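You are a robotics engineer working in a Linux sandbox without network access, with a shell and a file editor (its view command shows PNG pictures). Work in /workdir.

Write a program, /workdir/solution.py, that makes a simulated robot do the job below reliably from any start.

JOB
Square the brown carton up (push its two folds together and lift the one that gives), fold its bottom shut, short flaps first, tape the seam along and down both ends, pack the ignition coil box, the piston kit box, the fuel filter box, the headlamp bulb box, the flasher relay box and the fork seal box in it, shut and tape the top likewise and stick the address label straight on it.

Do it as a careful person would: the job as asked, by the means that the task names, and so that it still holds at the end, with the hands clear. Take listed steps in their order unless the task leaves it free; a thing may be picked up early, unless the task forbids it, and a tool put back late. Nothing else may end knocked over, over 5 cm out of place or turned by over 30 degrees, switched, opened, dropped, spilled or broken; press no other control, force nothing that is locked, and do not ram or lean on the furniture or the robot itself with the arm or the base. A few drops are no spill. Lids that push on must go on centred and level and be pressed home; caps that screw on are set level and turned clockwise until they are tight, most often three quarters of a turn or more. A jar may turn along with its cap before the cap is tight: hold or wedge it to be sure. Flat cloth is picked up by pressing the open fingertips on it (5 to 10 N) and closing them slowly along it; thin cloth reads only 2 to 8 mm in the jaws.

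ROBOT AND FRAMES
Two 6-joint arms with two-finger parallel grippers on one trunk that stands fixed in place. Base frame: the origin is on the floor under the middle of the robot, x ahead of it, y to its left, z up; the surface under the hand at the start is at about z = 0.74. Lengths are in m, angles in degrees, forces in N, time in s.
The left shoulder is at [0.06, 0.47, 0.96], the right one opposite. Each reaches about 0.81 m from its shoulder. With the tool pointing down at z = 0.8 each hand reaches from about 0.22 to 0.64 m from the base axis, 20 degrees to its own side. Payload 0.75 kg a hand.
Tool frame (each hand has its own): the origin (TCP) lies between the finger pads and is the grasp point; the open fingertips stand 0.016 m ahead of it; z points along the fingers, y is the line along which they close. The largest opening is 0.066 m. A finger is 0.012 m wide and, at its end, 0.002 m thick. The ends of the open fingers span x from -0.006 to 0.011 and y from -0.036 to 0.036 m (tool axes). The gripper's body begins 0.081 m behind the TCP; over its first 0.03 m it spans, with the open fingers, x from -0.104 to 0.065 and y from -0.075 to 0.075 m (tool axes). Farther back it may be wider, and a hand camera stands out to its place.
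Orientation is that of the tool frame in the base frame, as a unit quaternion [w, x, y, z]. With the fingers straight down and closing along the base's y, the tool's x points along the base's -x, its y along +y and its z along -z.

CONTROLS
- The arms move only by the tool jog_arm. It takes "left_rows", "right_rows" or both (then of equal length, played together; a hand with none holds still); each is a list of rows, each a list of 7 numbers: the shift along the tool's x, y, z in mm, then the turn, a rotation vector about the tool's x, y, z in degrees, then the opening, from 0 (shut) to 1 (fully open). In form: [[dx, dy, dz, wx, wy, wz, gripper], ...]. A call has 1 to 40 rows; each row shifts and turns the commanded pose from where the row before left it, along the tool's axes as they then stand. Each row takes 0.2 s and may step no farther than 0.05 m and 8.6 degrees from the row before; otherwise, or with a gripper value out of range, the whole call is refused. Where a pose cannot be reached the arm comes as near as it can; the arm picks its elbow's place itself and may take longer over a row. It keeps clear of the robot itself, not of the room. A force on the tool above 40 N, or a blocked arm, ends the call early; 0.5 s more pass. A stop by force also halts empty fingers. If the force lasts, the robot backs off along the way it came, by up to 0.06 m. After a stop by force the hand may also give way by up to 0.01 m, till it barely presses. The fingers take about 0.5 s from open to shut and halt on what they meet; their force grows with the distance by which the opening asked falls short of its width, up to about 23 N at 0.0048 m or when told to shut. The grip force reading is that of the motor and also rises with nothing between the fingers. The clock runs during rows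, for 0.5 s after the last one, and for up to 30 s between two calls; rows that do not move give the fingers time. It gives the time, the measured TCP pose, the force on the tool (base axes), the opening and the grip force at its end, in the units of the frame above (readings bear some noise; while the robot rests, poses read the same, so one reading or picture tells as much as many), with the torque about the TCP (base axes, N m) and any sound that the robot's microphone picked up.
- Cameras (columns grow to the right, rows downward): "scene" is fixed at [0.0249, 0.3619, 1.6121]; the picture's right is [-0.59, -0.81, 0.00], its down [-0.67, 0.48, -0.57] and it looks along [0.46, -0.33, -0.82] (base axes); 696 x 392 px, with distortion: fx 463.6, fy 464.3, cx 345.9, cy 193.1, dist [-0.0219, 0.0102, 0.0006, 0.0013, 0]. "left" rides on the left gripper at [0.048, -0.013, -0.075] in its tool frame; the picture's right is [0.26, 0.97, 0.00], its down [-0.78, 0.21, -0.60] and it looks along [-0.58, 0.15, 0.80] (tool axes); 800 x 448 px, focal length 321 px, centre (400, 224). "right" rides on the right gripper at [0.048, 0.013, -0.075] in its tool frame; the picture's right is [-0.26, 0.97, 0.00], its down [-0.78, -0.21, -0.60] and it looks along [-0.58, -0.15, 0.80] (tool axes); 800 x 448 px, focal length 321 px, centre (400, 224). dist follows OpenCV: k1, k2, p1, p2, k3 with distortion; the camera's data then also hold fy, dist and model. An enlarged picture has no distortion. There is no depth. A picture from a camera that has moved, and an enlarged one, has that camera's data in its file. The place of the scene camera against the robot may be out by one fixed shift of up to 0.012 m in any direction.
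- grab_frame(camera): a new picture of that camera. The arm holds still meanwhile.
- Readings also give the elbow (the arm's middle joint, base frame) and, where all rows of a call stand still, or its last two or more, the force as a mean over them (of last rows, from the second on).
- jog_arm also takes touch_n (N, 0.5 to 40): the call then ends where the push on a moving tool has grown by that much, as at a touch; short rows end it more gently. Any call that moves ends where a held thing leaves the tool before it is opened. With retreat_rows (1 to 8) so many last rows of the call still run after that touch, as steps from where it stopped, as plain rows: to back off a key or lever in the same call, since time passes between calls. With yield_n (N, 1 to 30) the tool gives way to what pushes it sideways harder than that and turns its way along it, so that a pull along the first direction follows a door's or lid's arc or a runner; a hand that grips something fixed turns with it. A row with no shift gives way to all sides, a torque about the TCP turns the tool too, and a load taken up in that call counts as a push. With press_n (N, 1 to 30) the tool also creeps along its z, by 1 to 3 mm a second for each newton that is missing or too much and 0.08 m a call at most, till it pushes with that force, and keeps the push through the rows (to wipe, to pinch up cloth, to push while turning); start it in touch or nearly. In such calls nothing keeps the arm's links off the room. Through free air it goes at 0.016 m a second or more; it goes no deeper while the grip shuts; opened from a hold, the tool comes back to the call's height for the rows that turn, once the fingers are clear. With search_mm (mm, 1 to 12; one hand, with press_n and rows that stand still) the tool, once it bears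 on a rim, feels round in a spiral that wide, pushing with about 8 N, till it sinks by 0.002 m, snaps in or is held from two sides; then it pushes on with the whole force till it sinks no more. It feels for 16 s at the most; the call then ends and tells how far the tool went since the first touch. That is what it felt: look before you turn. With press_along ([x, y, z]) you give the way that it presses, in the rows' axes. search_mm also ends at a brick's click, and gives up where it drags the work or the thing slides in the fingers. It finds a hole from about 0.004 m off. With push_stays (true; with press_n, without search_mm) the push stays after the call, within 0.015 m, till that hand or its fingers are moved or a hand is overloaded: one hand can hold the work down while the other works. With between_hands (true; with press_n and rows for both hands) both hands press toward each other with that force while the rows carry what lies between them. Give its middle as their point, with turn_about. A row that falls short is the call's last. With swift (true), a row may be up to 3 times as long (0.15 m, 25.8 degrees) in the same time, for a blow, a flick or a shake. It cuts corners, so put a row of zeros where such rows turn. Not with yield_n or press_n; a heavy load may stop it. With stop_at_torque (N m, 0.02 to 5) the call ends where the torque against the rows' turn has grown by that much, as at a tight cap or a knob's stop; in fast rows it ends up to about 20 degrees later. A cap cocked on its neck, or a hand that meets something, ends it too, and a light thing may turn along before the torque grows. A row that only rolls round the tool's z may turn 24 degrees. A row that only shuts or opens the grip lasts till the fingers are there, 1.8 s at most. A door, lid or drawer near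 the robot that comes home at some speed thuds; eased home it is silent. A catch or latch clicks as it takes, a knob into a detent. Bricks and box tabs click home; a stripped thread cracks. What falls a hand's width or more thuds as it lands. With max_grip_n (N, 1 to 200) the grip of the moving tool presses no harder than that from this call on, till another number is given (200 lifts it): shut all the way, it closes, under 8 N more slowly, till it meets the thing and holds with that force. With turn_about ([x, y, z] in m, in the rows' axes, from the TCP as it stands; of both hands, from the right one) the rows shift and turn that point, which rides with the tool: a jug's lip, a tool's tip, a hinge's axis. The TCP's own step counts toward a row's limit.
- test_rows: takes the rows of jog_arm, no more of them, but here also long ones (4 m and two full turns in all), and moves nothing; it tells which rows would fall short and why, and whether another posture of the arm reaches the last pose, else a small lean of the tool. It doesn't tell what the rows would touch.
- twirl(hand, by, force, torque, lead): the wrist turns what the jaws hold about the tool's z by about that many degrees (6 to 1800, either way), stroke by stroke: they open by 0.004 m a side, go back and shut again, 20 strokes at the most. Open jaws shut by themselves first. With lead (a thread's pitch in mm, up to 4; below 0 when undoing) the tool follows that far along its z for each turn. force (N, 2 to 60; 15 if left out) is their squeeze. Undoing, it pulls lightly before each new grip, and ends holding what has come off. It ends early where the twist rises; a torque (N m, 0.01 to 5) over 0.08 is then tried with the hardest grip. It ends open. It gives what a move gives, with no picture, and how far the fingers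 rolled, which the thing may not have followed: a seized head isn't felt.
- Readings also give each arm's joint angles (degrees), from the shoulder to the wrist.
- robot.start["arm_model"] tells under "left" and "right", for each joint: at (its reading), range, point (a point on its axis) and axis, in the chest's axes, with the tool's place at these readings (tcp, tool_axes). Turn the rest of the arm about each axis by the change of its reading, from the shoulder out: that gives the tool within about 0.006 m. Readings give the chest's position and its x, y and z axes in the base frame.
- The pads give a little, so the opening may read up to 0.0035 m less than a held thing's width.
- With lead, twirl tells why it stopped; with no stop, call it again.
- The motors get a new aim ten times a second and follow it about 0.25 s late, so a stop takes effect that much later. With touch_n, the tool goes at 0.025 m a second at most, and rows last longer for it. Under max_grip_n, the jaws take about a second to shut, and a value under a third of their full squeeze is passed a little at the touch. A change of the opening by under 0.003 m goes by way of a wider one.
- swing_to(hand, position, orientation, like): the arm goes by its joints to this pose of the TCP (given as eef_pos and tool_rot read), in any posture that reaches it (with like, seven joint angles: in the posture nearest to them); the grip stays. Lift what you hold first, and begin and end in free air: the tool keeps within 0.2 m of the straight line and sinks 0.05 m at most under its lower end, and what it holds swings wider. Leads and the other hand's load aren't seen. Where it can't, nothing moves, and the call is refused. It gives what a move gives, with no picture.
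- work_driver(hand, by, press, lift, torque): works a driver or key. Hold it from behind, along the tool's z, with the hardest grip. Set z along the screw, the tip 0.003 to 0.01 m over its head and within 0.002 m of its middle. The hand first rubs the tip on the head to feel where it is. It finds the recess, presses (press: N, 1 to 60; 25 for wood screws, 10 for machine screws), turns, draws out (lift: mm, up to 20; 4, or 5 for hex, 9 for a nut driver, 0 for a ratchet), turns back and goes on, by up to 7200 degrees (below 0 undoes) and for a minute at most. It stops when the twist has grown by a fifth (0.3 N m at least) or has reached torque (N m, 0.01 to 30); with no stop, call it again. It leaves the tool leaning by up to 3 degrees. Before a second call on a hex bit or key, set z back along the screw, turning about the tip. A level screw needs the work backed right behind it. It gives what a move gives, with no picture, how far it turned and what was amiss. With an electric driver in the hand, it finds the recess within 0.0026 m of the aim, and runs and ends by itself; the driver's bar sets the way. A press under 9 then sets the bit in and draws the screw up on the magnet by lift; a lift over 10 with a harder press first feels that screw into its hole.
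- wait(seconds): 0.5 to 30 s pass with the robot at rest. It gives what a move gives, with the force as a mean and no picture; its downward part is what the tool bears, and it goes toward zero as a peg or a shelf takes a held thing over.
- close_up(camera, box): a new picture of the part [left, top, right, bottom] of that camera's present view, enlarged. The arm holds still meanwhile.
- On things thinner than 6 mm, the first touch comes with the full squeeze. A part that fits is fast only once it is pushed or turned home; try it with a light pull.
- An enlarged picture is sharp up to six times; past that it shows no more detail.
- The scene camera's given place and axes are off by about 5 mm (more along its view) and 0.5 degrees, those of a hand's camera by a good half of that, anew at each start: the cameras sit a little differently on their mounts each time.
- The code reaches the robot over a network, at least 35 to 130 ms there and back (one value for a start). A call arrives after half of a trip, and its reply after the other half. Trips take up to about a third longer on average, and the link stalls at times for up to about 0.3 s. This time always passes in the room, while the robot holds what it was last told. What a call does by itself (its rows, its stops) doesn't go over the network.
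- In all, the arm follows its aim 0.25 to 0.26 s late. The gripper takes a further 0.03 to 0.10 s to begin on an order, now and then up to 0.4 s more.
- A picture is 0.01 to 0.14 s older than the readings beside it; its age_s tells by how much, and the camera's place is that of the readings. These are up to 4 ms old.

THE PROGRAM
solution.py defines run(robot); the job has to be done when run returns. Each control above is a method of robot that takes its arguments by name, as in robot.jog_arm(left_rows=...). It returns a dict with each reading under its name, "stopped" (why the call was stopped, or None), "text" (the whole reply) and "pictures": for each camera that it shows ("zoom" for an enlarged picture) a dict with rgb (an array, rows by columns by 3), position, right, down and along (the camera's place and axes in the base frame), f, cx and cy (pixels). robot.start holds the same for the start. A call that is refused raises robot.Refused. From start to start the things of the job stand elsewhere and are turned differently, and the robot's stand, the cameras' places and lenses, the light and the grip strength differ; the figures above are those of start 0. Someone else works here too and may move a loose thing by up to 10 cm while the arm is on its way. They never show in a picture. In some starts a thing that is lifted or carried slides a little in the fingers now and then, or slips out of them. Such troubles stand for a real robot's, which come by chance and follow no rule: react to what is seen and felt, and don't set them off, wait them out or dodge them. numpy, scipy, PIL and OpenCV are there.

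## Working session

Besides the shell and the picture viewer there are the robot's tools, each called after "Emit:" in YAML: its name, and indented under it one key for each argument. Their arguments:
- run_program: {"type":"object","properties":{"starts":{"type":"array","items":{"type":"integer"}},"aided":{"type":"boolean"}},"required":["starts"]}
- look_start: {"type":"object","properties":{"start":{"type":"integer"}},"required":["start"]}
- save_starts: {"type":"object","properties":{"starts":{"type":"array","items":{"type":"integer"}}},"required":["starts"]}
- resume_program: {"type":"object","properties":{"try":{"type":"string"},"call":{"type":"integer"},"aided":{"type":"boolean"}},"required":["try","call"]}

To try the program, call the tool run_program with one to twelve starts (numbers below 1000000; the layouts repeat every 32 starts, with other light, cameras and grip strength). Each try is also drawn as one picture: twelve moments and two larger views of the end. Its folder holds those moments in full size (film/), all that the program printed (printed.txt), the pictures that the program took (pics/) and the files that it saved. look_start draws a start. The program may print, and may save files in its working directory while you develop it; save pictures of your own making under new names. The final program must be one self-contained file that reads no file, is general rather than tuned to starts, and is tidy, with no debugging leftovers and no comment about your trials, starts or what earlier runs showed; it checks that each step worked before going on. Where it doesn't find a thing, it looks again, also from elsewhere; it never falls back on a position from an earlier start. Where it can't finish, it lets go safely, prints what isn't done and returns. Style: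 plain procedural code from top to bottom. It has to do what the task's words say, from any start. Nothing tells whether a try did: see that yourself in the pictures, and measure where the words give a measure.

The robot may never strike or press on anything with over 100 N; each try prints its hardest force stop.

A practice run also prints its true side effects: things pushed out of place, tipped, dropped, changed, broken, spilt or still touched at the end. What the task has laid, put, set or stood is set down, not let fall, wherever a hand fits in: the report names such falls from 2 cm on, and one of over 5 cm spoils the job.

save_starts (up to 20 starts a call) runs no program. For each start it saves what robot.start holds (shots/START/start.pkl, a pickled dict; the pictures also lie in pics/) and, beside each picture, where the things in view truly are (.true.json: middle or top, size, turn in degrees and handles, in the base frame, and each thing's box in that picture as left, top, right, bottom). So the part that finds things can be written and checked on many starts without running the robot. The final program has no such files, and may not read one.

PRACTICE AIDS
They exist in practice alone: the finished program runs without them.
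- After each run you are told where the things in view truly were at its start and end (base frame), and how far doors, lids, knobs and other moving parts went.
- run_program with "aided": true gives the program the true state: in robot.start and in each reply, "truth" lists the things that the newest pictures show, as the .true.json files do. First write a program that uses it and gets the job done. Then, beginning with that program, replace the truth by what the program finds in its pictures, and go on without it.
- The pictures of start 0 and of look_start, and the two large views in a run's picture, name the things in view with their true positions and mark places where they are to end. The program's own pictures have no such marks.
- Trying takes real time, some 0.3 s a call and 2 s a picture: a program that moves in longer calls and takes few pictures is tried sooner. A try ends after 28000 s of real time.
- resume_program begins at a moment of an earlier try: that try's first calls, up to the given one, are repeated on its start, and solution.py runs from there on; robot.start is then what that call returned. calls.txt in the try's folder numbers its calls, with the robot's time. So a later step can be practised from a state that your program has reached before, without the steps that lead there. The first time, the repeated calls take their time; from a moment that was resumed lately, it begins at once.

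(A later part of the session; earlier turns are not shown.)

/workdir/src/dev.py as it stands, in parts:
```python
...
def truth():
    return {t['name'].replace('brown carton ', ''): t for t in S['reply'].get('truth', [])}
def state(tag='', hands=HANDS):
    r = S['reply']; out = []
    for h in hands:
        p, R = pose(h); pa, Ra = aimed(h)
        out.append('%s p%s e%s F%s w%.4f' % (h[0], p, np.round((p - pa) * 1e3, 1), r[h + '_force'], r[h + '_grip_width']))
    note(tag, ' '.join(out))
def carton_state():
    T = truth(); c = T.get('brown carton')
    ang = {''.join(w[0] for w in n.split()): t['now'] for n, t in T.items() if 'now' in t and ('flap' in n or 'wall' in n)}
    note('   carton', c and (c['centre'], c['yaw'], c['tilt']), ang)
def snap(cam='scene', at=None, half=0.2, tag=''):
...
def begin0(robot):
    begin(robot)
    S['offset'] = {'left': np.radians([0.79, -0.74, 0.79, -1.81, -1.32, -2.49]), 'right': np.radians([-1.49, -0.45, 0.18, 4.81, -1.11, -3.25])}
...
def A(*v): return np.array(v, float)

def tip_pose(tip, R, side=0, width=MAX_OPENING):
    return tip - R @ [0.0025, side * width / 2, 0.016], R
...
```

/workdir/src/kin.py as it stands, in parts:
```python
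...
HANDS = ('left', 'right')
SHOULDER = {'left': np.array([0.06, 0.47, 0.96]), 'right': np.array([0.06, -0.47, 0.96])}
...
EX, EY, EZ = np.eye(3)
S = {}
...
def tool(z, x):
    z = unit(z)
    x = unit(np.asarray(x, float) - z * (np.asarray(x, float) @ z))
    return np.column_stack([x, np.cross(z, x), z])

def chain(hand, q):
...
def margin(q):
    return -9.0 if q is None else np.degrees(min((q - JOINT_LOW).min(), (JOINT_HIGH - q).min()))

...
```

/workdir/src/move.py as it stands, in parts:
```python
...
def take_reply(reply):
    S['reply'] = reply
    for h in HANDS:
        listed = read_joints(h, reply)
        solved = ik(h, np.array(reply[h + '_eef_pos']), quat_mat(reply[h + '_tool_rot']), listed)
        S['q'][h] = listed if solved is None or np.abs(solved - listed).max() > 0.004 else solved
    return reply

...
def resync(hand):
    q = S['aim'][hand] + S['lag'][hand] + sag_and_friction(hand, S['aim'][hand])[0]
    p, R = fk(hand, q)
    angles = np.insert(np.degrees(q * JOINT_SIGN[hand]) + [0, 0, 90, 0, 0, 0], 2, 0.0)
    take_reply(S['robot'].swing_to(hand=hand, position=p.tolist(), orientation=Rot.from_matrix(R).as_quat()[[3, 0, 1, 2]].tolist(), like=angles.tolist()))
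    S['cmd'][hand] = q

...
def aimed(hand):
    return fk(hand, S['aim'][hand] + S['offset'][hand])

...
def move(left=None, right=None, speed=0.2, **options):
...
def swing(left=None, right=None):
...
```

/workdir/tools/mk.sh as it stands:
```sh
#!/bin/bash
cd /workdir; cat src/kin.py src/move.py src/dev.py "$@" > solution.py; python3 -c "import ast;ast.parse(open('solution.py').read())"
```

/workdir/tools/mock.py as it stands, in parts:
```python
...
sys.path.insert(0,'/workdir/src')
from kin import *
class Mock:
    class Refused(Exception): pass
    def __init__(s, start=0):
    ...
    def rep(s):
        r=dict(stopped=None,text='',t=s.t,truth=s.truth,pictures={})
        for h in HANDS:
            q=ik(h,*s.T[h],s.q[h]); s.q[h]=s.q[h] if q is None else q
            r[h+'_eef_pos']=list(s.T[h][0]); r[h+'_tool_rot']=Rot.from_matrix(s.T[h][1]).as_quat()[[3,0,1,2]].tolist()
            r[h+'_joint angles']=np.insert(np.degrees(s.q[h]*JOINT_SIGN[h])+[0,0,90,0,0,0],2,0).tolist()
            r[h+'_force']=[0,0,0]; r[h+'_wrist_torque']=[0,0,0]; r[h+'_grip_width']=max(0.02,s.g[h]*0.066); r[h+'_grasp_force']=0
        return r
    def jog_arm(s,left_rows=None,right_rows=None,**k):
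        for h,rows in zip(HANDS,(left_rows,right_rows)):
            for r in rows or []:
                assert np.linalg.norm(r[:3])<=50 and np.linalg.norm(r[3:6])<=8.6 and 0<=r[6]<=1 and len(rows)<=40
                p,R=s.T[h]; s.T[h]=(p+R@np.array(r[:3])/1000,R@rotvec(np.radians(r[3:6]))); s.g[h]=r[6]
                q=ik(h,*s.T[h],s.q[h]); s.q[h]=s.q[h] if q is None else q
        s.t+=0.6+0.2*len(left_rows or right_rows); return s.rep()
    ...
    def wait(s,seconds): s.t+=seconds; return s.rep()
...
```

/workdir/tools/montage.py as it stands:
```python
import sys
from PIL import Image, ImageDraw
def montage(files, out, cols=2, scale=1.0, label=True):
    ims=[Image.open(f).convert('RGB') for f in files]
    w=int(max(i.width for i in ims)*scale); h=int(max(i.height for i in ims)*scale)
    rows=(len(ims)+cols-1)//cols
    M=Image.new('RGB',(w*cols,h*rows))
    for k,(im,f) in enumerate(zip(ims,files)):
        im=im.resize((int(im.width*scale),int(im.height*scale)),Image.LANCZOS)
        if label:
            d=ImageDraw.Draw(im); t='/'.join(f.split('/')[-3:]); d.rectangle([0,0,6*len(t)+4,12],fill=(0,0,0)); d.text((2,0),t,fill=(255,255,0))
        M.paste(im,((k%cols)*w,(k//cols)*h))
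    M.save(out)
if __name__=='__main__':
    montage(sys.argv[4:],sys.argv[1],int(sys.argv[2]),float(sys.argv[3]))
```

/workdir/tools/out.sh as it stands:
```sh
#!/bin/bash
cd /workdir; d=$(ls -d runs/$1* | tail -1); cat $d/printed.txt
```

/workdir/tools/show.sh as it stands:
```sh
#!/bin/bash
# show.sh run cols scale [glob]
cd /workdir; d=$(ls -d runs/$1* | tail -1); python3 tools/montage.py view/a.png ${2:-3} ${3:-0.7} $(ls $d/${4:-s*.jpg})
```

```bash
cd /workdir; tools/out.sh 018 | sed -e "s/, '[a-z][a-z]f': [-0-9.]*//g; s/w0\.0[0-9]*//g" | cut -c1-170 | head -40; ls runs/018*/
```

```text
10    carton ([0.378, 0.053, 0.742], -95.0, 0) {'lw': 2.0, 'bw': 178.0}
13 low l p[0.389 0.174 0.758] e[-1.7  1.4 -0.8] F[0.2, 1.1, 4.2]  r p[ 0.357 -0.216  0.76 ] e[-0.1 -0.2 -1.1] F[0.3, 0.7, 1.4] 
14 at l p[0.39  0.165 0.758] e[-0.4  4.3 -0.5] F[-5.1, 7.7, 4.1]  r p[ 0.357 -0.208  0.761] e[-0.8 -3.3 -0.4] F[-4.0, -6.3, 4.0] 
16 push 0 l p[0.395 0.165 0.759] e[ 5.6 14.3 -0.4] F[-6.5, 14.0, 9.6]  r p[ 0.359 -0.207  0.761] e[  0.1 -12.4  -0.5] F[-7.9, -15.0, 10.2] 
16    carton ([0.382, 0.052, 0.742], -96.0, 0) {'lw': 2.0, 'bw': 178.0}
17 push 0 l p[0.4   0.165 0.759] e[12.  24.6 -0.3] F[-5.6, 19.1, 11.5]  r p[ 0.363 -0.206  0.76 ] e[  2.8 -21.6  -0.6] F[-10.4, -21.7, 16.7] 
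17    carton ([0.387, 0.053, 0.742], -96.0, 0) {'lw': 2.0, 'bw': 178.0}
18 push 0 l p[0.407 0.166 0.758] e[19.7 35.8 -0.9] F[-7.4, 26.3, 16.5]  r p[ 0.366 -0.205  0.76 ] e[  5.6 -30.2  -0.9] F[-13.1, -26.2, 22.2] 
18    carton ([0.392, 0.054, 0.742], -96.0, 0) {'lw': 2.0, 'bw': 178.0}
19 stopped stopped in row 2 (right hand): the force on the tool passed its limit at 40 N (the readings are from after the
21 push 0 l p[0.411 0.168 0.759] e[ 0.  -0.1  0.1] F[-3.2, 3.9, 2.5]  r p[ 0.368 -0.204  0.761] e[-1.2  1.1 -0.2] F[-1.9, -0.8, 0.6] 
21    carton ([0.397, 0.056, 0.742], -96.0, 0) {'lw': 2.0, 'bw': 178.0}
27 low l p[0.409 0.155 0.773] e[-0.8  0.5  1.7] F[-2.1, 1.2, 7.5]  r p[ 0.373 -0.192  0.778] e[-0.1 -0.7 -0.2] F[1.2, 0.7, 1.5] 
29 at l p[0.412 0.146 0.772] e[3.5 4.  0.1] F[-3.8, 4.6, 5.8]  r p[ 0.376 -0.18   0.778] e[ 1.5  0.3 -0.1] F[-2.1, -3.0, 0.2] 
30 push 1 l p[0.415 0.142 0.771] e[7.4 9.9 0. ] F[-4.0, 9.1, 7.8]  r p[ 0.377 -0.175  0.776] e[ 1.4 -5.1 -2.1] F[-4.1, -6.4, 2.7] 
30    carton ([0.399, 0.056, 0.742], -97.0, 0) {'lw': 2.0, 'bw': 178.0}
31 push 1 l p[0.418 0.141 0.771] e[11.6 19.  -0.2] F[-7.2, 16.9, 11.2]  r p[ 0.381 -0.175  0.775] e[  3.7 -15.1  -3.2] F[-9.2, -17.2, 9.9] 
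31    carton ([0.401, 0.056, 0.742], -97.0, 0) {'lw': 2.0, 'bw': 178.0}
32 push 1 l p[0.423 0.141 0.771] e[17.2 29.1 -0.5] F[-12.1, 23.9, 17.7]  r p[ 0.386 -0.174  0.771] e[  8.1 -24.1  -7. ] F[-6.7, -19.4, 4.8] 
32    carton ([0.405, 0.056, 0.742], -97.0, 0) {'lw': 2.0, 'bw': 178.0}
34 stopped stopped in row 2 (left hand): the force on the tool passed its limit at 40 N (the readings are from after the 
35 push 1 l p[0.424 0.142 0.771] e[ 0.4  0.4 -0. ] F[-3.5, 2.6, 2.0]  r p[ 0.389 -0.174  0.77 ] e[ 0.  -0.   0.1] F[-3.4, -2.9, 5.7] 
35    carton ([0.406, 0.056, 0.742], -96.0, 0) {'lw': 2.0, 'bw': 178.0}
42 low l p[0.422 0.155 0.785] e[ 1.4 -4.4  8.9] F[-5.1, 1.3, 16.7]  r p[ 0.382 -0.199  0.781] e[-0.6 -1.9 -2. ] F[-0.5, 0.0, 2.4] 
43 at l p[0.42  0.146 0.778] e[ 1.  -0.9  1.3] F[-3.8, 1.8, 5.9]  r p[ 0.385 -0.185  0.782] e[ 0.8 -0.2 -0.7] F[-2.7, -1.4, 1.9] 
44 push 2 l p[0.424 0.145 0.778] e[5.9 7.6 1. ] F[-5.4, 9.7, 7.8]  r p[ 0.388 -0.182  0.782] e[ 2.8 -6.9 -1.3] F[-5.0, -8.9, 4.6] 
44    carton ([0.409, 0.054, 0.742], -97.0, 0) {'lw': 2.0, 'bw': 178.0}
45 push 2 l p[0.43  0.146 0.777] e[13.1 18.3  0.9] F[-6.6, 15.6, 10.9]  r p[ 0.393 -0.181  0.781] e[  7.  -16.1  -1.9] F[-9.8, -17.0, 11.8] 
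45    carton ([0.415, 0.055, 0.742], -97.0, 0) {'lw': 2.0, 'bw': 178.0}
46 push 2 l p[0.438 0.147 0.777] e[22.  29.3  0.8] F[-7.0, 21.2, 15.0]  r p[ 0.4   -0.18   0.781] e[ 12.9 -25.2  -2.3] F[-14.4, -23.3, 17.6] 
46    carton ([0.422, 0.056, 0.742], -97.0, 0) {'lw': 2.0, 'bw': 178.0}
48 stopped stopped in row 2 (right hand): the force on the tool passed its limit at 40 N (the readings are from after the
49 push 2 l p[0.445 0.148 0.777] e[ 0.5 -0.   0.2] F[-4.4, 2.9, 3.6]  r p[ 0.404 -0.179  0.781] e[-0.1 -0.1 -0.1] F[-3.6, -2.8, 6.3] 
49    carton ([0.428, 0.057, 0.742], -97.0, 0) {'lw': 2.0, 'bw': 178.0}
55 low l p[0.442 0.159 0.78 ] e[-1.6 -1.5  1.6] F[-2.7, -0.3, 6.0]  r p[ 0.399 -0.197  0.784] e[-0.2 -1.2 -0.8] F[-0.3, 0.6, 2.5] 
56 at l p[0.441 0.149 0.778] e[-0.2  0.4 -0.4] F[-4.2, 2.8, 1.3]  r p[ 0.401 -0.184  0.784] e[ 0.2 -0.5 -0.6] F[-2.1, -1.0, 2.0] 
58 push 3 l p[0.446 0.147 0.776] e[ 5.   8.5 -2.2] F[-3.6, 7.2, 1.5]  r p[ 0.404 -0.18   0.782] e[ 1.7 -6.6 -2.2] F[-6.3, -6.2, 3.7] 
58    carton ([0.429, 0.056, 0.742], -97.0, 0) {'lw': 2.0, 'bw': 178.0}
59 push 3 l p[0.452 0.148 0.776] e[13.1 19.8 -2.4] F[-4.2, 11.8, 6.2]  r p[ 0.41  -0.179  0.782] e[  6.9 -15.1  -2.5] F[-8.7, -14.1, 8.6] 
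59    carton ([0.435, 0.057, 0.742], -97.0, 0) {'lw': 2.0, 'bw': 178.0}
calls.txt
film
film.png
pics
printed.txt
s01_.jpg
s02_.jpg
s03_.jpg
s04_left.jpg
s05_right.jpg
s06_.jpg
s07_.jpg
s08_.jpg
s09_.jpg
s10_.jpg
s11_.jpg
solution.py
```

```bash
cd /workdir; tools/show.sh 018 2 0.9 's0[3456]*.jpg'
```

```text
(no output)
```

View /workdir/view/a.png

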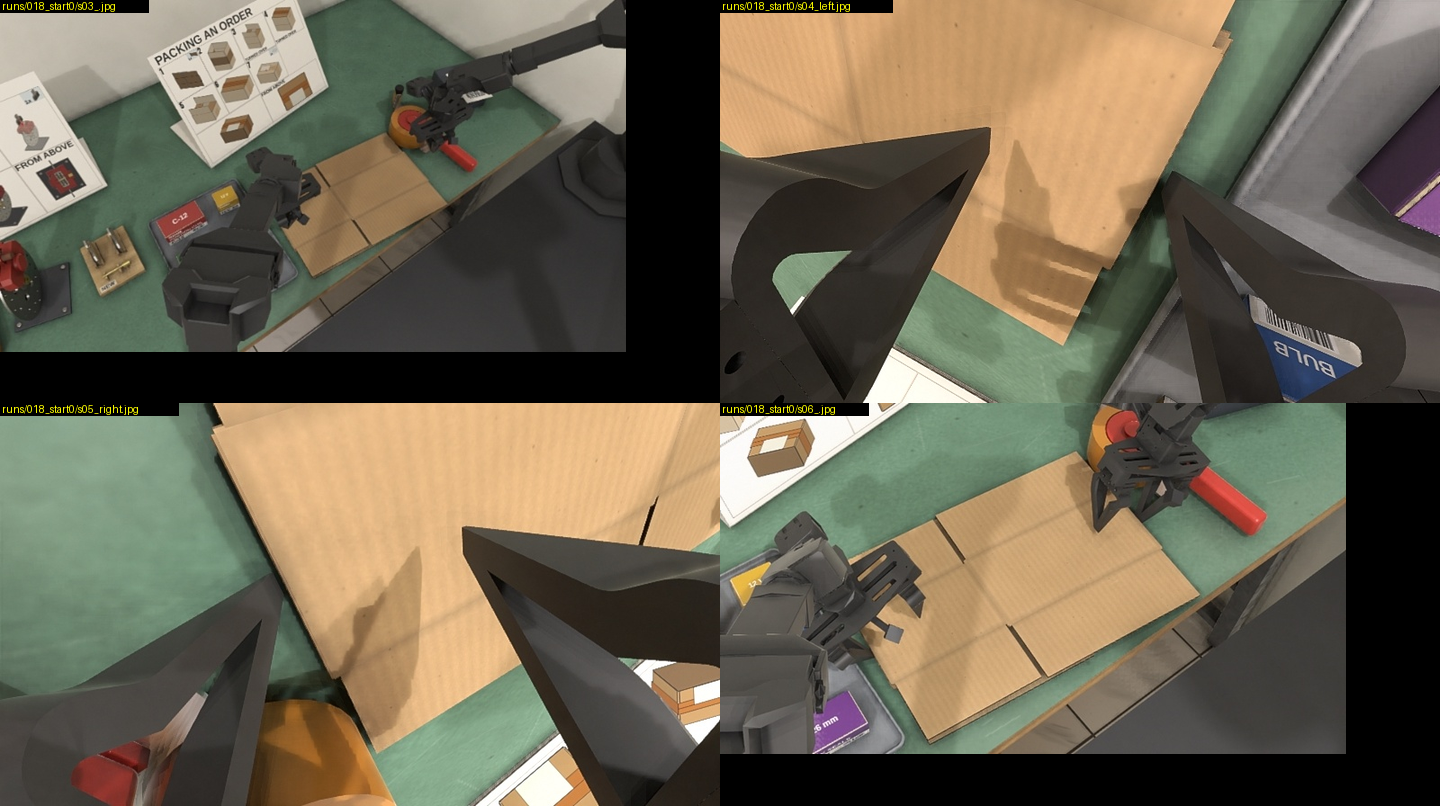

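```bash
cd /workdir; cat > exp/lib0.py <<'E'

def frame():
    c = truth()['brown carton']; yaw = np.radians(c['yaw']); u = A(np.cos(yaw), np.sin(yaw), 0)
    return A(*c['centre'][:2], 0.74), u, np.cross(EZ, u)
def slide0(dx=0.115):
    c, u, v = frame()
    RL = tool([0.35, 0, -1], [-1, 0, 0]); RR = RL
    pl, pr = c - u * 0.05, c + u * 0.2
    for h in HANDS: resync(h)
    move(left=tip_pose(pl + EZ * 0.04, RL), right=tip_pose(pr + EZ * 0.04, RR))
    move(left=tip_pose(pl + EZ * 0.009, RL), right=tip_pose(pr + EZ * 0.011, RR), speed=0.04)
    move(left=tip_pose(pl + EZ * 0.009 - EX * dx, RL), right=tip_pose(pr + EZ * 0.011 - EX * dx, RR), speed=0.06)
    move(**{h: (aimed(h)[0] + EZ * 0.1, RL) for h in HANDS})
    snap(); carton_state()
sind = lambda a: np.sin(np.radians(a))
cosd = lambda a: np.cos(np.radians(a))
E
cat > exp/e10.py <<'E'
def run(robot):
    begin0(robot)
    slide0(0.13)
    c, u, v = frame()
    P = lambda a, b, z: c + u * a + v * b + EZ * z
    hinge = P(0.11, 0, 0); rf = P(0.26, 0, 0)
    RD = lambda inc: tool(v * cosd(inc) - EZ * sind(inc), u)
    low = -int(np.sign(RD(40)[2, 1]))
    D = lambda a, b, z, inc=42: tip_pose(P(a, b, z), RD(inc), low)
    RH = tool(-u * 0.0 + v * 0.15 - EZ, -v)
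    swing(left=D(0.125, -0.14, 0.09), right=tip_pose(P(0.14, 0.03, 0.07), RH)); state('above'); print(np.degrees(S['q']['left']))
    move(left=D(0.125, -0.136, 0.03), right=tip_pose(P(0.14, 0.03, 0.03), RH))
    move(left=D(0.125, -0.136, 0.007), right=tip_pose(P(0.14, 0.03, 0.011), RH), speed=0.03); state('low'); carton_state()
    move(left=D(0.125, -0.119, 0.007), speed=0.02); state('in'); snap(at=hinge, half=0.2); carton_state()
    arc = lambda a, r=0.066: D(0.125, -0.0505 - r * cosd(a), 0.007 + r * sind(a))
    move(left=[arc(a) for a in (7, 15, 22, 30)], speed=0.03); state('30'); snap(at=hinge, half=0.2); carton_state()
    move(left=[arc(a) for a in (40, 50, 60)], speed=0.03); state('60'); snap(at=hinge, half=0.2); carton_state()
    tr = lambda th: tool(-u * sind(th) - EZ * cosd(th), -v)
    side = int(np.sign(tr(20)[:, 1] @ u))
    Rr = lambda p, th=20: tip_pose(p, tr(th), side)
    move(right=[tip_pose(P(0.15, 0.03, 0.06), RH), Rr(P(0.272, -0.02, 0.06)), Rr(P(0.272, -0.02, 0.02))])
    move(left=[D(0.09, -0.085, 0.035), D(0.09, -0.062, 0.012)], speed=0.03); state('root'); carton_state()
    move(left=D(0.09, -0.062, 0.0), right=Rr(P(0.272, -0.02, 0.0055)), speed=0.02); state('pressed'); snap(at=hinge, half=0.2); carton_state()
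    move(right=Rr(P(0.251, -0.02, 0.0055)), speed=0.02); state('under')
    for a in (5, 10, 15, 20):
        move(right=Rr(P(0.11 + 0.14 * cosd(a), -0.02, 0.003 + 0.14 * sind(a))), speed=0.02); state('lift %d' % a); carton_state()
    snap(at=hinge, half=0.2)
    move(left=[D(0.09, -0.066, 0.012), D(0.09, -0.16, 0.03)], speed=0.03); state('out'); carton_state()
    p, R = aimed('right'); move(right=[(p + u * 0.03, R), (p + u * 0.03 + EZ * 0.06, R)], speed=0.05); state('release'); snap(at=hinge, half=0.2); carton_state()
    take_reply(robot.wait(seconds=5)); carton_state()
E
tools/mk.sh exp/lib0.py exp/e10.py; timeout 100 python3 tools/mock.py
```

```text
mock ok, t=47
```

Emit:
run_program:
  starts: [0]
  aided: true

```text
start 0: the program ran to its end; ended at 46 s after 30 calls; force stops 0; side effects: post carton back is still touched; picture: runs/019_start0/film.png
truly, at the start (base frame, m): brown carton middle [0.494, 0.052, 0.742], turned -93.0 degrees; ignition coil box middle [0.557, 0.345, 0.764], turned -90.0 degrees; brown carton inside top [0.45, 0.055, 0.818], turned -93.0 degrees; piston kit box middle [0.37, 0.365, 0.765], turned -88.0 degrees; fuel filter box middle [0.462, 0.358, 0.762], turned -95.0 degrees; headlamp bulb box middle [0.458, 0.248, 0.763], turned -89.0 degrees; flasher relay box middle [0.552, 0.235, 0.763], turned -96.0 degrees; fork seal box middle [0.366, 0.259, 0.756], turned -94.0 degrees; address label middle [0.454, -0.464, 0.815], turned -107.0 degrees; brown carton back bottom flap middle [0.396, -0.092, 0.751], turned to 0.0 degrees (shut 90.0, open 0.0); order tray middle [0.46, 0.303, 0.746], turned -92.0 degrees; brown carton front bottom flap middle [0.405, 0.057, 0.742], turned to 0.0 degrees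 (shut 90.0, open 0.0); brown carton left bottom flap middle [0.411, 0.092, 0.748], turned to 0.0 degrees (shut 90.0, open 0.0); new pad pin middle [0.537, 0.508, 0.766], turned 35.0 degrees; brown carton back wall middle [0.485, -0.098, 0.751], turned to 178.0 degrees (shut 90.0, open 0.0); brown carton left wall middle [0.496, 0.087, 0.748], turned to 2.0 degrees (shut 90.0, open 0.0)
truly, at the end (base frame, m): brown carton middle [0.374, 0.076, 0.742], turned -97.0 degrees; ignition coil box middle [0.557, 0.345, 0.764], turned -90.0 degrees; piston kit box middle [0.37, 0.365, 0.765], turned -88.0 degrees; fuel filter box middle [0.462, 0.358, 0.762], turned -95.0 degrees; headlamp bulb box middle [0.458, 0.248, 0.763], turned -89.0 degrees; flasher relay box middle [0.552, 0.235, 0.763], turned -96.0 degrees; address label middle [0.454, -0.464, 0.815], turned -107.0 degrees; brown carton back wall middle [0.355, -0.073, 0.751], turned to 178.0 degrees (shut 90.0, open 0.0); brown carton back bottom flap middle [0.267, -0.062, 0.751], turned to 0.0 degrees (shut 90.0, open 0.0); brown carton right wall middle [0.351, -0.108, 0.744], turned to 2.0 degrees (shut 90.0, open 0.0); brown carton front bottom flap middle [0.285, 0.086, 0.742], turned to 0.1 degrees (shut 90.0, open 0.0); brown carton back top flap middle [0.444, -0.084, 0.751], turned to 0.1 degrees (shut 90.0, open 0.0); brown carton right top flap middle [0.436, -0.118, 0.744], turned to 0.0 degrees (shut 90.0, open 0.0); brown carton left wall middle [0.378, 0.11, 0.748], turned to 2.0 degrees (shut 90.0, open 0.0); brown carton left bottom flap middle [0.294, 0.121, 0.748], turned to 0.0 degrees (shut 90.0, open 0.0); brown carton front top flap middle [0.462, 0.065, 0.742], turned to 0.0 degrees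 (shut 90.0, open 0.0)
truly, parts that move: brown carton back bottom flap turns from 90 (shut) to 0 (open) degrees: 0 at the start, 0 to 0 on the way, 0 at the end; brown carton front bottom flap turns from 90 (shut) to 0 (open) degrees: 0 at the start, 0 to 0.1 on the way, 0.1 at the end; brown carton left bottom flap turns from 90 (shut) to 0 (open) degrees: 0 at the start, 0 to 0 on the way, 0 at the end; brown carton back wall turns from 90 (shut) to 0 (open) degrees: 178 at the start, 178 to 178 on the way, 178 at the end; brown carton left wall turns from 90 (shut) to 0 (open) degrees: 2 at the start, 2 to 2 on the way, 2 at the end; brown carton left top flap turns from 90 (shut) to 0 (open) degrees: 0 at the start, 0 to 0 on the way, 0 at the end; brown carton back top flap turns from 90 (shut) to 0 (open) degrees: 0 at the start, 0 to 0.1 on the way, 0.1 at the end; brown carton front top flap turns from 90 (shut) to 0 (open) degrees: 0 at the start, 0 to 0 on the way, 0 at the end
   2.9] F[-6.3, 11.4, 20.8] w0.0643 r p[ 0.325 -0.233  0.808] e[-14.1 -41.7  21.5] F[-0.5, 0.4, 0.5] w0.0659
24    carton ([0.378, 0.052, 0.746], -95.0, 2) {'bw': 178.0, 'bbf': 0.0, 'btf': 0.0, 'fbf': 0.1, 'ftf': 0.0, 'lw': 2.0}
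26 pressed l p[ 0.359 -0.141  0.79 ] e[  40.3 -111.2   14.7] F[-5.7, 13.3, 27.7] w0.0636 r p[ 0.326 -0.233  0.793] e[-13.2 -42.1  21. ] F[0.7, -0.8, 2.0] w0.0659
26    carton ([0.378, 0.048, 0.746], -94.0, 2) {'bw': 178.0, 'bbf': 0.0, 'btf': 0.1, 'fbf': 0.1, 'ftf': 0.0, 'lw': 2.0}
28 under l p[ 0.359 -0.142  0.79 ] e[  40.4 -112.    14.5] F[-6.3, 11.6, 27.8] w0.0633 r p[ 0.326 -0.209  0.794] e[-14.5 -39.4  21.8] F[-2.2, -1.7, 1.6] w0.0659
29 lift 5 l p[ 0.359 -0.142  0.79 ] e[  40.4 -112.1   14.6] F[-6.0, 12.9, 26.3] w0.0633 r p[ 0.325 -0.206  0.807] e[-15.7 -37.5  25. ] F[-0.3, -0.4, -2.8] w0.0659
29    carton ([0.378, 0.047, 0.746], -94.0, 2) {'bw': 178.0, 'bbf': 0.0, 'btf': 0.1, 'fbf': 0.1, 'ftf': 0.0, 'lw': 2.0}
30 lift 10 l p[ 0.359 -0.142  0.79 ] e[  40.5 -112.2   14.6] F[-5.6, 11.4, 27.0] w0.0633 r p[ 0.323 -0.206  0.818] e[-18.1 -39.1  24.6] F[0.2, 0.5, -2.6] w0.0659
30    carton ([0.378, 0.047, 0.746], -94.0, 2) {'bw': 178.0, 'bbf': 0.0, 'btf': 0.1, 'fbf': 0.1, 'ftf': 0.0, 'lw': 2.0}
32 lift 15 l p[ 0.359 -0.142  0.79 ] e[  40.3 -112.6   14.5] F[-6.2, 11.2, 27.2] w0.0632 r p[ 0.321 -0.202  0.831] e[-20.5 -38.1  25.1] F[-0.3, -0.9, -3.3] w0.0659
32    carton ([0.378, 0.047, 0.746], -94.0, 2) {'bw': 178.0, 'bbf': 0.0, 'btf': 0.1, 'fbf': 0.1, 'ftf': 0.0, 'lw': 2.0}
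33 lift 20 l p[ 0.359 -0.142  0.79 ] e[  40.3 -112.6   14.5] F[-6.8, 10.7, 27.0] w0.0632 r p[ 0.32  -0.199  0.842] e[-21.5 -38.5  24.4] F[0.6, 0.2, -3.2] w0.0659
33    carton ([0.378, 0.047, 0.746], -94.0, 2) {'bw': 178.0, 'bbf': 0.0, 'btf': 0.1, 'fbf': 0.1, 'ftf': 0.0, 'lw': 2.0}
38 out l p[ 0.328 -0.032  0.792] e[107.2 -10.5 -13.5] F[1.7, -5.5, 3.0] w0.0649 r p[ 0.32  -0.198  0.843] e[-21.6 -36.9  26. ] F[1.0, -0.1, -2.7] w0.0659
38    carton ([0.374, 0.075, 0.742], -97.0, 0) {'bw': 178.0, 'bbf': 0.0, 'fbf': 0.1, 'btf': 0.1, 'lw': 2.0, 'lbf': 0.0}
40 release l p[ 0.329 -0.031  0.792] e[107.5 -10.3 -13.3] F[2.7, -4.5, 2.7] w0.0652 r p[ 0.313 -0.23   0.901] e[-26.6 -39.   24.3] F[-0.1, -0.5, -3.7] w0.0659
40    carton ([0.374, 0.075, 0.742], -97.0, 0) {'bw': 178.0, 'bbf': 0.0, 'fbf': 0.1, 'btf': 0.1, 'lw': 2.0, 'lbf': 0.0, 'ftf': 0.0}
46    carton ([0.374, 0.076, 0.742], -97.0, 0) {'bw': 178.0, 'bbf': 0.0, 'fbf': 0.1, 'btf': 0.1, 'lw': 2.0, 'lbf': 0.0, 'ftf': 0.0}
```

```bash
cd /workdir; tools/out.sh 019 | sed -e "s/, '[a-z][a-z]f': -\?0\.[0-9]//g; s/w0\.0[0-9]*//g" | cut -c1-170 | head -14;  tools/show.sh 019 3 0.7 's0[2-8]*.jpg'
```

```text
10    carton ([0.378, 0.053, 0.742], -95.0, 0) {'lw': 2.0, 'bw': 178.0}
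12 above l p[ 0.301 -0.086  0.891] e[ 62.5 -28.2  25.9] F[-1.1, 13.9, -5.4]  r p[ 0.377 -0.137  0.856] e[-19.1 -48.1  29.5] F[-3.5, -12.9, 5.7] 
[-65.385  32.008  -0.803 -23.531  15.674 -49.999]
15 low l p[ 0.312 -0.093  0.824] e[ 69.5 -34.9  42. ] F[-2.5, 13.1, 8.6]  r p[ 0.387 -0.146  0.79 ] e[ -8.7 -56.5  22.6] F[2.2, -9.3, -2.6] 
15    carton ([0.378, 0.053, 0.742], -95.0, 0) {'bw': 178.0, 'lw': 2.0}
16 in l p[ 0.321 -0.105  0.816] e[ 62.1 -45.3  34.2] F[-4.5, 18.5, 6.1]  r p[ 0.396 -0.156  0.788] e[  0.1 -67.   21. ] F[2.4, -15.2, -1.6] 
16    carton ([0.378, 0.053, 0.742], -95.0, 0) {'bbf': 0.0, 'bw': 178.0, 'lw': 2.0}
17 30 l p[ 0.32  -0.105  0.816] e[ 49.7 -44.6   0.3] F[-4.1, 16.4, 4.2]  r p[ 0.396 -0.156  0.788] e[ -0.  -67.3  20.9] F[3.3, -14.3, -2.0] 
17    carton ([0.378, 0.053, 0.742], -95.0, 0) {'bbf': 0.0, 'bw': 178.0, 'lw': 2.0}
18 60 l p[ 0.32  -0.105  0.816] e[ 25.9 -42.5 -23.4] F[-4.5, 15.3, 2.5]  r p[ 0.396 -0.156  0.788] e[ -0.2 -67.3  20.8] F[1.2, -12.9, 0.3] 
18    carton ([0.378, 0.053, 0.742], -95.0, 0) {'bbf': 0.0, 'bw': 178.0, 'lw': 2.0}
24 root l p[ 0.357 -0.138  0.79 ] e[  37.9 -108.2    2.9] F[-6.3, 11.4, 20.8]  r p[ 0.325 -0.233  0.808] e[-14.1 -41.7  21.5] F[-0.5, 0.4, 0.5] 
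24    carton ([0.378, 0.052, 0.746], -95.0, 2) {'bw': 178.0, 'lw': 2.0}
26 pressed l p[ 0.359 -0.141  0.79 ] e[  40.3 -111.2   14.7] F[-5.7, 13.3, 27.7]  r p[ 0.326 -0.233  0.793] e[-13.2 -42.1  21. ] F[0.7, -0.8, 2.0] 
```

View /workdir/view/a.png

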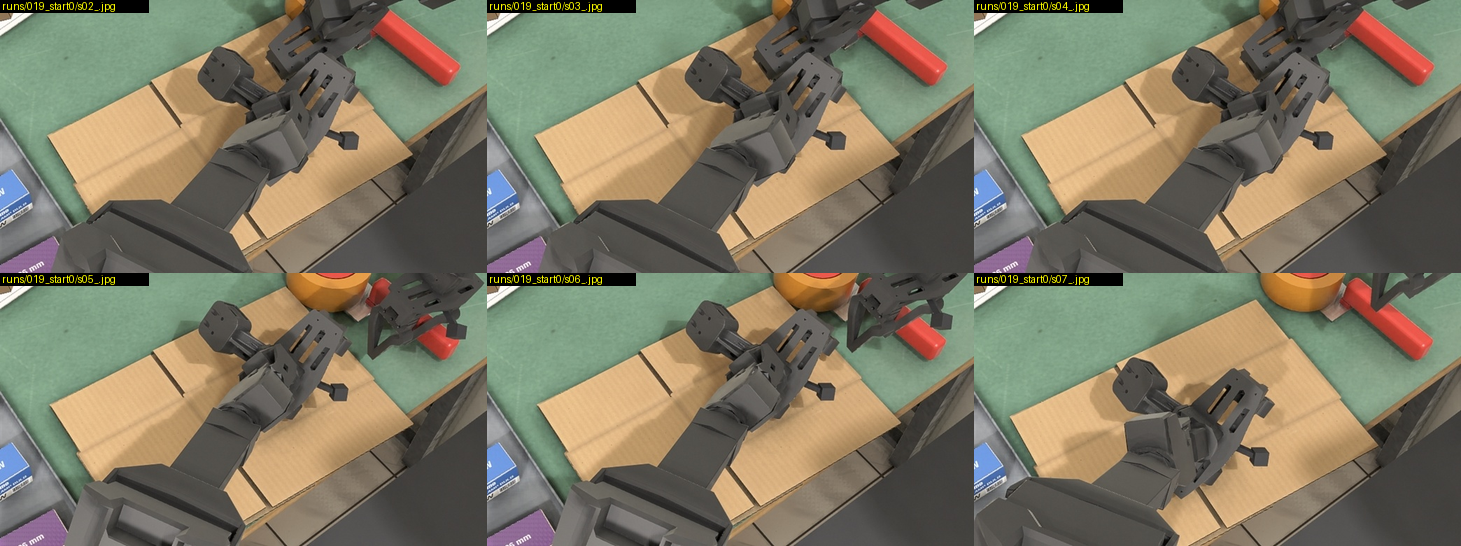

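```bash
cd /workdir; cat > src/geom.py <<'E'

def spheres(hand, q, width):
    p, R, points, axes = chain(hand, q)
    balls = [(x, s * (width / 2 + y), z, r) for s in (-1, 1) for x, y, z, r in
             ((0.0025, 0.002, 0.012, 0.005), (0.002, 0.007, -0.003, 0.009), (0.001, 0.013, -0.026, 0.014), (0, 0.02, -0.056, 0.021))]
    balls += [(0, y, -0.098, 0.021) for y in (-0.052, -0.026, 0, 0.026, 0.052)]
    balls += [(-0.08, 0, -0.112, 0.029), (-0.045, 0, -0.115, 0.02), (0.052, -0.013 * np.sign(SHOULDER[hand][1]), -0.08, 0.016),
              (0, 0, -0.13, 0.033), (0, 0, -0.165, 0.033), (0, 0, -0.2, 0.036)]
    balls = np.array(balls)
    arm = [points[3] + (points[2] - points[3]) * t for t in (0.2, 0.4, 0.6, 0.8, 1.0)]
    return np.vstack([p + balls[:, :3] @ R.T, arm]), np.append(balls[:, 3], [0.036] * 5)
E
python3 - <<'E'
s=open('/workdir/tools/mock.py').read()
s=s.replace("from kin import *\n","from kin import *\nexec(open('/workdir/src/geom.py').read())\n")
s=s.replace('''        for h,rows in zip(HANDS,(left_rows,right_rows)):
            for r in rows or []:
                assert''','''        s.n+=1; worst={}
        for i in range(len(left_rows or right_rows)):
          for h,rows in zip(HANDS,(left_rows,right_rows)):
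            if rows:
                r=rows[i]
                assert''')
s=s.replace('''s.q[h]=s.q[h] if q is None else q
        s.t+=0.6''','''
                if q is None: worst[h+' reach']=-1; continue
                worst[h+' jump']=min(worst.get(h+' jump',99),35-np.degrees(np.abs(q-s.q[h]).max())); s.q[h]=q
          B={h:spheres(h,s.q[h],s.g[h]*0.066) for h in HANDS}
          v={'hands':1e3*(np.linalg.norm(B['left'][0][:,None]-B['right'][0][None],axis=2)-B['left'][1][:,None]-B['right'][1][None]).min()-8,
             'elbow':1e3*(chain('right',s.q['right'])[2][2][1]+0.53)}
          for h in HANDS:
              c,r=B[h]; body=np.ones(len(r),bool); body[[0,1,4,5]]=False
              v[h+' table']=1e3*(c[body,2]-r[body]-0.742).min(); v[h+' limit']=margin(s.q[h])-1; v[h+' q5']=abs(np.degrees(s.q[h][4]))-8
          for k_,x in v.items(): worst[k_]=min(worst.get(k_,1e9),x)
        bad={k_:round(float(x)) for k_,x in worst.items() if x<0}
        if bad:
            import traceback
            fr=[f for f in traceback.extract_stack() if 'solution' in f.filename and f.name not in ('send','play','move','swing','grip','settle')]
            print('WARN call',s.n,bad,'|',fr[-1].name,fr[-1].line[:70],file=sys.stderr)
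        s.t+=0.6''')
s=s.replace("s.t=0;","s.t=0; s.n=0;")
open('/workdir/tools/mock.py','w').write(s)
E
sed -i 's#src/kin.py src/move.py#src/kin.py src/geom.py src/move.py#' tools/mk.sh
python3 - <<'E'
s=open('/workdir/exp/lib0.py').read()
s=s.replace("    snap(); carton_state()\n","    if hasattr(S['robot'], 'T'): S['robot'].truth[0]['centre'][0] -= dx - 0.013\n    snap(); carton_state()\n")
open('/workdir/exp/lib0.py','w').write(s)
E
tools/mk.sh exp/lib0.py exp/e10.py; timeout 100 python3 tools/mock.py
```

```text
mock ok, t=47WARN call 5 {'hands': -22, 'left q5': -7} | run swing(left=D(0.125, -0.14, 0.09), right=tip_pose(P(0.14, 0.03, 0.07), 
WARN call 11 {'hands': -15} | run move(right=[tip_pose(P(0.15, 0.03, 0.06), RH), Rr(P(0.272, -0.02, 0.06
```

```bash
cd /workdir; cat > exp/e10.py <<'E'
def run(robot):
    begin0(robot)
    slide0(0.13)
    c, u, v = frame()
    P = lambda a, b, z: c + u * a + v * b + EZ * z
    hinge = P(0.11, 0, 0); rf = P(0.26, 0, 0)
    RD = lambda s: tool(v * cosd(42) - EZ * sind(42), u * s)
    D = lambda a, b, z, s=-1: tip_pose(P(a, b, z), RD(s), -int(np.sign(RD(s)[2, 1])))
    RH = tool(v * 0.15 - EZ, -v)
    move(left=tip_pose(P(-0.04, 0.0, 0.04), RH), right=D(0.125, -0.14, 0.09)); state('above'); print(np.degrees(S['q']['right']))
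    move(right=D(0.125, -0.136, 0.03))
    move(right=D(0.125, -0.136, 0.007), left=tip_pose(P(-0.04, 0.0, 0.007), RH), speed=0.03); state('low'); carton_state()
    move(right=D(0.125, -0.119, 0.007), speed=0.02); state('in'); snap(at=hinge, half=0.2); carton_state()
    arc = lambda a, r=0.066: D(0.125, -0.0505 - r * cosd(a), 0.007 + r * sind(a))
    move(right=[arc(a) for a in (7, 15, 22, 30)], speed=0.03); state('30'); snap(at=hinge, half=0.2); carton_state()
    move(right=[arc(a) for a in (40, 50, 60, 70, 80, 90)], speed=0.03); state('90'); snap(at=hinge, half=0.2); carton_state()
    tr = lambda th: tool(-u * sind(th) - EZ * cosd(th), -v)
    side = int(np.sign(tr(20)[:, 1] @ u))
    Rr = lambda p, th=20: tip_pose(p, tr(th), side)
    move(right=[D(0.125, -0.14, 0.07), D(0.15, -0.14, 0.14)], left=tip_pose(P(-0.04, 0.0, 0.1), RH)); snap(at=hinge, half=0.2); carton_state()
    move(right=[Rr(P(0.272, -0.02, 0.14)), Rr(P(0.272, -0.02, 0.02))], left=[tip_pose(P(-0.04, -0.05, 0.14), RH), D(0.0, -0.15, 0.14, 1)])
    move(left=[D(0.075, -0.15, 0.06, 1) + (0,)]); 
    DC = lambda a, b, z: tip_pose(P(a, b, z), RD(1))
    move(left=[DC(0.075, -0.15, 0.02), DC(0.075, -0.07, 0.012)], speed=0.05); state('root'); snap(at=hinge, half=0.2); carton_state()
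    move(left=DC(0.075, -0.07, 0.001), right=Rr(P(0.272, -0.02, 0.0055)), speed=0.02); state('pressed'); carton_state()
    move(right=Rr(P(0.251, -0.02, 0.0055)), speed=0.02); state('under')
    for a in (5, 10, 15, 20, 30):
        move(right=Rr(P(0.11 + 0.14 * cosd(a), -0.02, 0.003 + 0.14 * sind(a))), speed=0.02); state('lift %d' % a); carton_state()
    snap(at=hinge, half=0.2)
    move(left=[DC(0.075, -0.075, 0.012), DC(0.075, -0.16, 0.03)], speed=0.03); state('out'); carton_state()
    p, R = aimed('right'); move(right=[(p + u * 0.04, R), (p + u * 0.04 + EZ * 0.06, R)], speed=0.05); state('release'); snap(at=hinge, half=0.2); carton_state()
    take_reply(robot.wait(seconds=5)); carton_state()
E
tools/mk.sh exp/lib0.py exp/e10.py; timeout 100 python3 tools/mock.py
```

```text
8    carton ([0.377, 0.052, 0.742], -93.0, 0) {'bbf': 0.0, 'fbf': 0.0, 'lbf': 0.0, 'bw': 178.0, 'lw': 2.0}

solution.py')['run'](m)
                                          ~~~~~~~~~~~~~~~~~~~~~~~~~~~~~~~~~~~~~~~~~~~~~^^^
  File "/workdir/solution.py", line 318, in run
    move(left=tip_pose(P(-0.04, 0.0, 0.04), RH), right=D(0.125, -0.14, 0.09)); state('above'); print(np.degrees(S['q']['right']))
    ~~~~^^^^^^^^^^^^^^^^^^^^^^^^^^^^^^^^^^^^^^^^^^^^^^^^^^^^^^^^^^^^^^^^^^^^^
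  File "/workdir/solution.py", line 210, in move
    return play({h: joint_path(h, poses[h]) for h in goals}, grips, **options)
                    ~~~~~~~~~~^^^^^^^^^^^^^
  File "/workdir/solution.py", line 152, in joint_path
    raise ValueError('%s hand cannot reach %s %s %s' % (hand, np.round(p, 3), np.round(R.T, 2).tolist(), q if q is None else np.degrees(q).round()))
ValueError: right hand cannot reach [ 0.275 -0.093  0.866] [[-0.37, 0.9, -0.24], [0.67, 0.44, 0.6], [0.64, 0.06, -0.76]] [ 77.  19.  24. -56.  48. 179.]
```

```bash
cd /workdir; sed -i 's/s=-1: tip_pose/s=1: tip_pose/; s/0.14, 1)\])/0.14, -1)])/; s/0.06, 1) + (0,)/0.06, -1) + (0,)/; s/tip_pose(P(a, b, z), RD(1))/tip_pose(P(a, b, z), RD(-1))/' exp/e10.py; tools/mk.sh exp/lib0.py exp/e10.py; timeout 100 python3 tools/mock.py
```

```text
mock ok, t=56
```

Emit:
run_program:
  starts: [0]
  aided: true

```text
start 0: the program crashed; ended at 10 s after 6 calls; force stops 0; side effects: none; picture: runs/020_start0/film.png
truly, at the start (base frame, m): brown carton middle [0.494, 0.052, 0.742], turned -93.0 degrees; ignition coil box middle [0.557, 0.345, 0.764], turned -90.0 degrees; brown carton inside top [0.45, 0.055, 0.818], turned -93.0 degrees; piston kit box middle [0.37, 0.365, 0.765], turned -88.0 degrees; fuel filter box middle [0.462, 0.358, 0.762], turned -95.0 degrees; headlamp bulb box middle [0.458, 0.248, 0.763], turned -89.0 degrees; flasher relay box middle [0.552, 0.235, 0.763], turned -96.0 degrees; fork seal box middle [0.366, 0.259, 0.756], turned -94.0 degrees; address label middle [0.454, -0.464, 0.815], turned -107.0 degrees; brown carton back bottom flap middle [0.396, -0.092, 0.751], turned to 0.0 degrees (shut 90.0, open 0.0); order tray middle [0.46, 0.303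, 0.746], turned -92.0 degrees; brown carton front bottom flap middle [0.405, 0.057, 0.742], turned to 0.0 degrees (shut 90.0, open 0.0); brown carton left bottom flap middle [0.411, 0.092, 0.748], turned to 0.0 degrees (shut 90.0, open 0.0); new pad pin middle [0.537, 0.508, 0.766], turned 35.0 degrees; brown carton back wall middle [0.485, -0.098, 0.751], turned to 178.0 degrees (shut 90.0, open 0.0); brown carton left wall middle [0.496, 0.087, 0.748], turned to 2.0 degrees (shut 90.0, open 0.0)
truly, at the end (base frame, m): brown carton middle [0.374, 0.054, 0.742], turned -94.0 degrees; ignition coil box middle [0.557, 0.345, 0.764], turned -90.0 degrees; piston kit box middle [0.37, 0.365, 0.765], turned -88.0 degrees; fuel filter box middle [0.462, 0.358, 0.762], turned -95.0 degrees; headlamp bulb box middle [0.458, 0.248, 0.763], turned -89.0 degrees; flasher relay box middle [0.552, 0.235, 0.763], turned -96.0 degrees; address label middle [0.454, -0.464, 0.815], turned -107.0 degrees; brown carton left wall middle [0.376, 0.089, 0.748], turned to 2.0 degrees (shut 90.0, open 0.0); brown carton back wall middle [0.362, -0.095, 0.751], turned to 178.0 degrees (shut 90.0, open 0.0); brown carton left bottom flap middle [0.292, 0.096, 0.748], turned to 0.0 degrees (shut 90.0, open 0.0); brown carton front bottom flap middle [0.285, 0.061, 0.742], turned to 0.1 degrees (shut 90.0, open 0.0); brown carton back bottom flap middle [0.274, -0.088, 0.751], turned to 0.0 degrees (shut 90.0, open 0.0); brown carton left top flap middle [0.461, 0.083, 0.748], turned to 0.0 degrees (shut 90.0, open 0.0); brown carton back top flap middle [0.451, -0.102, 0.751], turned to 0.0 degrees (shut 90.0, open 0.0); brown carton front top flap middle [0.462, 0.047, 0.742], turned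 to 0.0 degrees (shut 90.0, open 0.0); red tape gun middle [0.425, -0.278, 0.769], turned 3.0 degrees
truly, parts that move: brown carton back bottom flap turns from 90 (shut) to 0 (open) degrees: 0 at the start, 0 to 0 on the way, 0 at the end; brown carton front bottom flap turns from 90 (shut) to 0 (open) degrees: 0 at the start, 0 to 0.1 on the way, 0.1 at the end; brown carton left bottom flap turns from 90 (shut) to 0 (open) degrees: 0 at the start, 0 to 0 on the way, 0 at the end; brown carton back wall turns from 90 (shut) to 0 (open) degrees: 178 at the start, 178 to 178 on the way, 178 at the end; brown carton left wall turns from 90 (shut) to 0 (open) degrees: 2 at the start, 2 to 2 on the way, 2 at the end; brown carton left top flap turns from 90 (shut) to 0 (open) degrees: 0 at the start, 0 to 0 on the way, 0 at the end; brown carton back top flap turns from 90 (shut) to 0 (open) degrees: 0 at the start, 0 to 0 on the way, 0 at the end; brown carton front top flap turns from 90 (shut) to 0 (open) degrees: 0 at the start, 0 to 0 on the way, 0 at the end
Traceback (most recent call last):
  File "solution.py", line 311, in run
    slide0(0.13)
    ~~~~~~^^^^^^
  File "solution.py", line 305, in slide0
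    if hasattr(S['robot'], 'T'): S['robot'].truth[0]['centre'][0] -= dx - 0.013
                                 ~~~~~~~~~~~~~~~~^^^
TypeError: 'function' object is not subscriptable
```

```bash
cd /workdir; cat > tools/out.sh <<'E'
#!/bin/bash
cd /workdir; d=$(ls -d runs/$1* | tail -1); sed -e "s/, '[a-z][a-z]f': -\?0\.[0-9]//g; s/ w0\.06[56][0-9]*//g; s/'//g" $d/printed.txt | cut -c1-${2:-190}
E
tools/out.sh 020 | head -16;  tools/show.sh 020 3 0.7 's0[2-8]*.jpg'
```

```text
Traceback (most recent call last):
  File "solution.py", line 311, in run
    slide0(0.13)
    ~~~~~~^^^^^^
  File "solution.py", line 305, in slide0
    if hasattr(S[robot], T): S[robot].truth[0][centre][0] -= dx - 0.013
                                 ~~~~~~~~~~~~~~~~^^^
TypeError: function object is not subscriptablels: cannot access 'runs/020_start0/s0[2-8]*.jpg': No such file or directory
Traceback (most recent call last):
  File "/workdir/tools/montage.py", line 15, in <module>
    montage(sys.argv[4:],sys.argv[1],int(sys.argv[2]),float(sys.argv[3]))
    ~~~~~~~^^^^^^^^^^^^^^^^^^^^^^^^^^^^^^^^^^^^^^^^^^^^^^^^^^^^^^^^^^^^^^
  File "/workdir/tools/montage.py", line 5, in montage
    w=int(max(i.width for i in ims)*scale); h=int(max(i.height for i in ims)*scale)
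          ~~~^^^^^^^^^^^^^^^^^^^^^^
ValueError: max() iterable argument is empty
```

View /workdir/view/a.png

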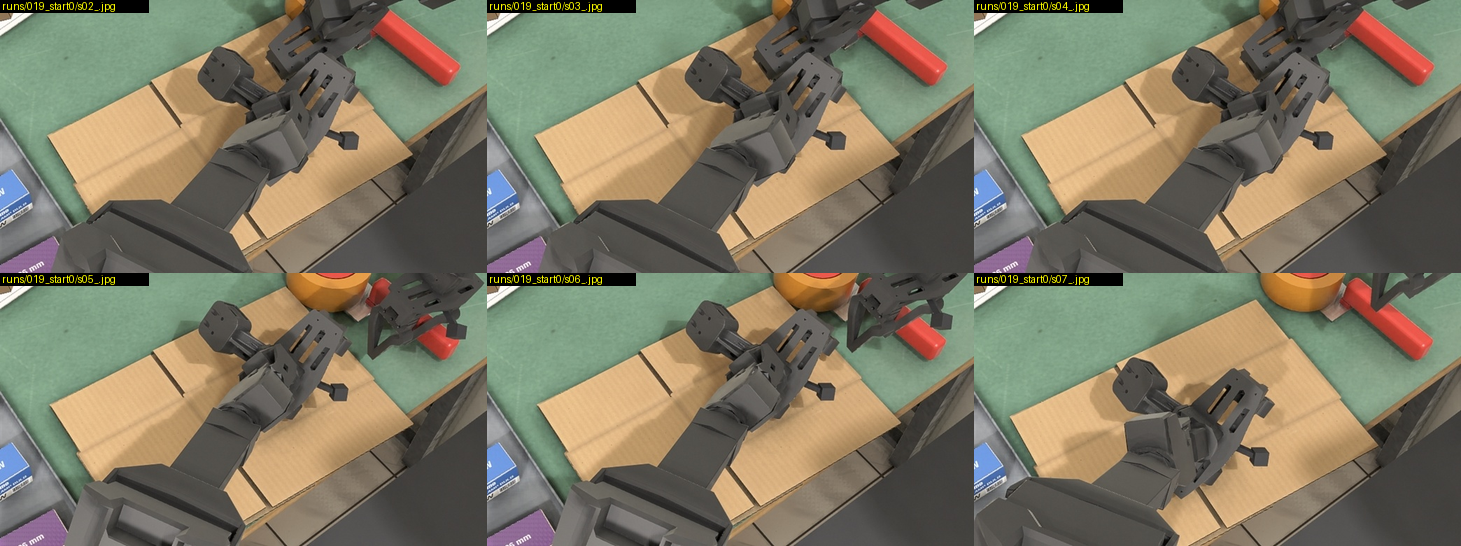

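```bash
cd /workdir; sed -i "s/hasattr(S\['robot'\], 'T')/MOCK()/" exp/lib0.py; echo "MOCK = lambda: type(S['robot']).__name__ == 'Mock'" >> src/dev.py; tools/mk.sh exp/lib0.py exp/e10.py; timeout 100 python3 tools/mock.py
```

```text
mock ok, t=56
```

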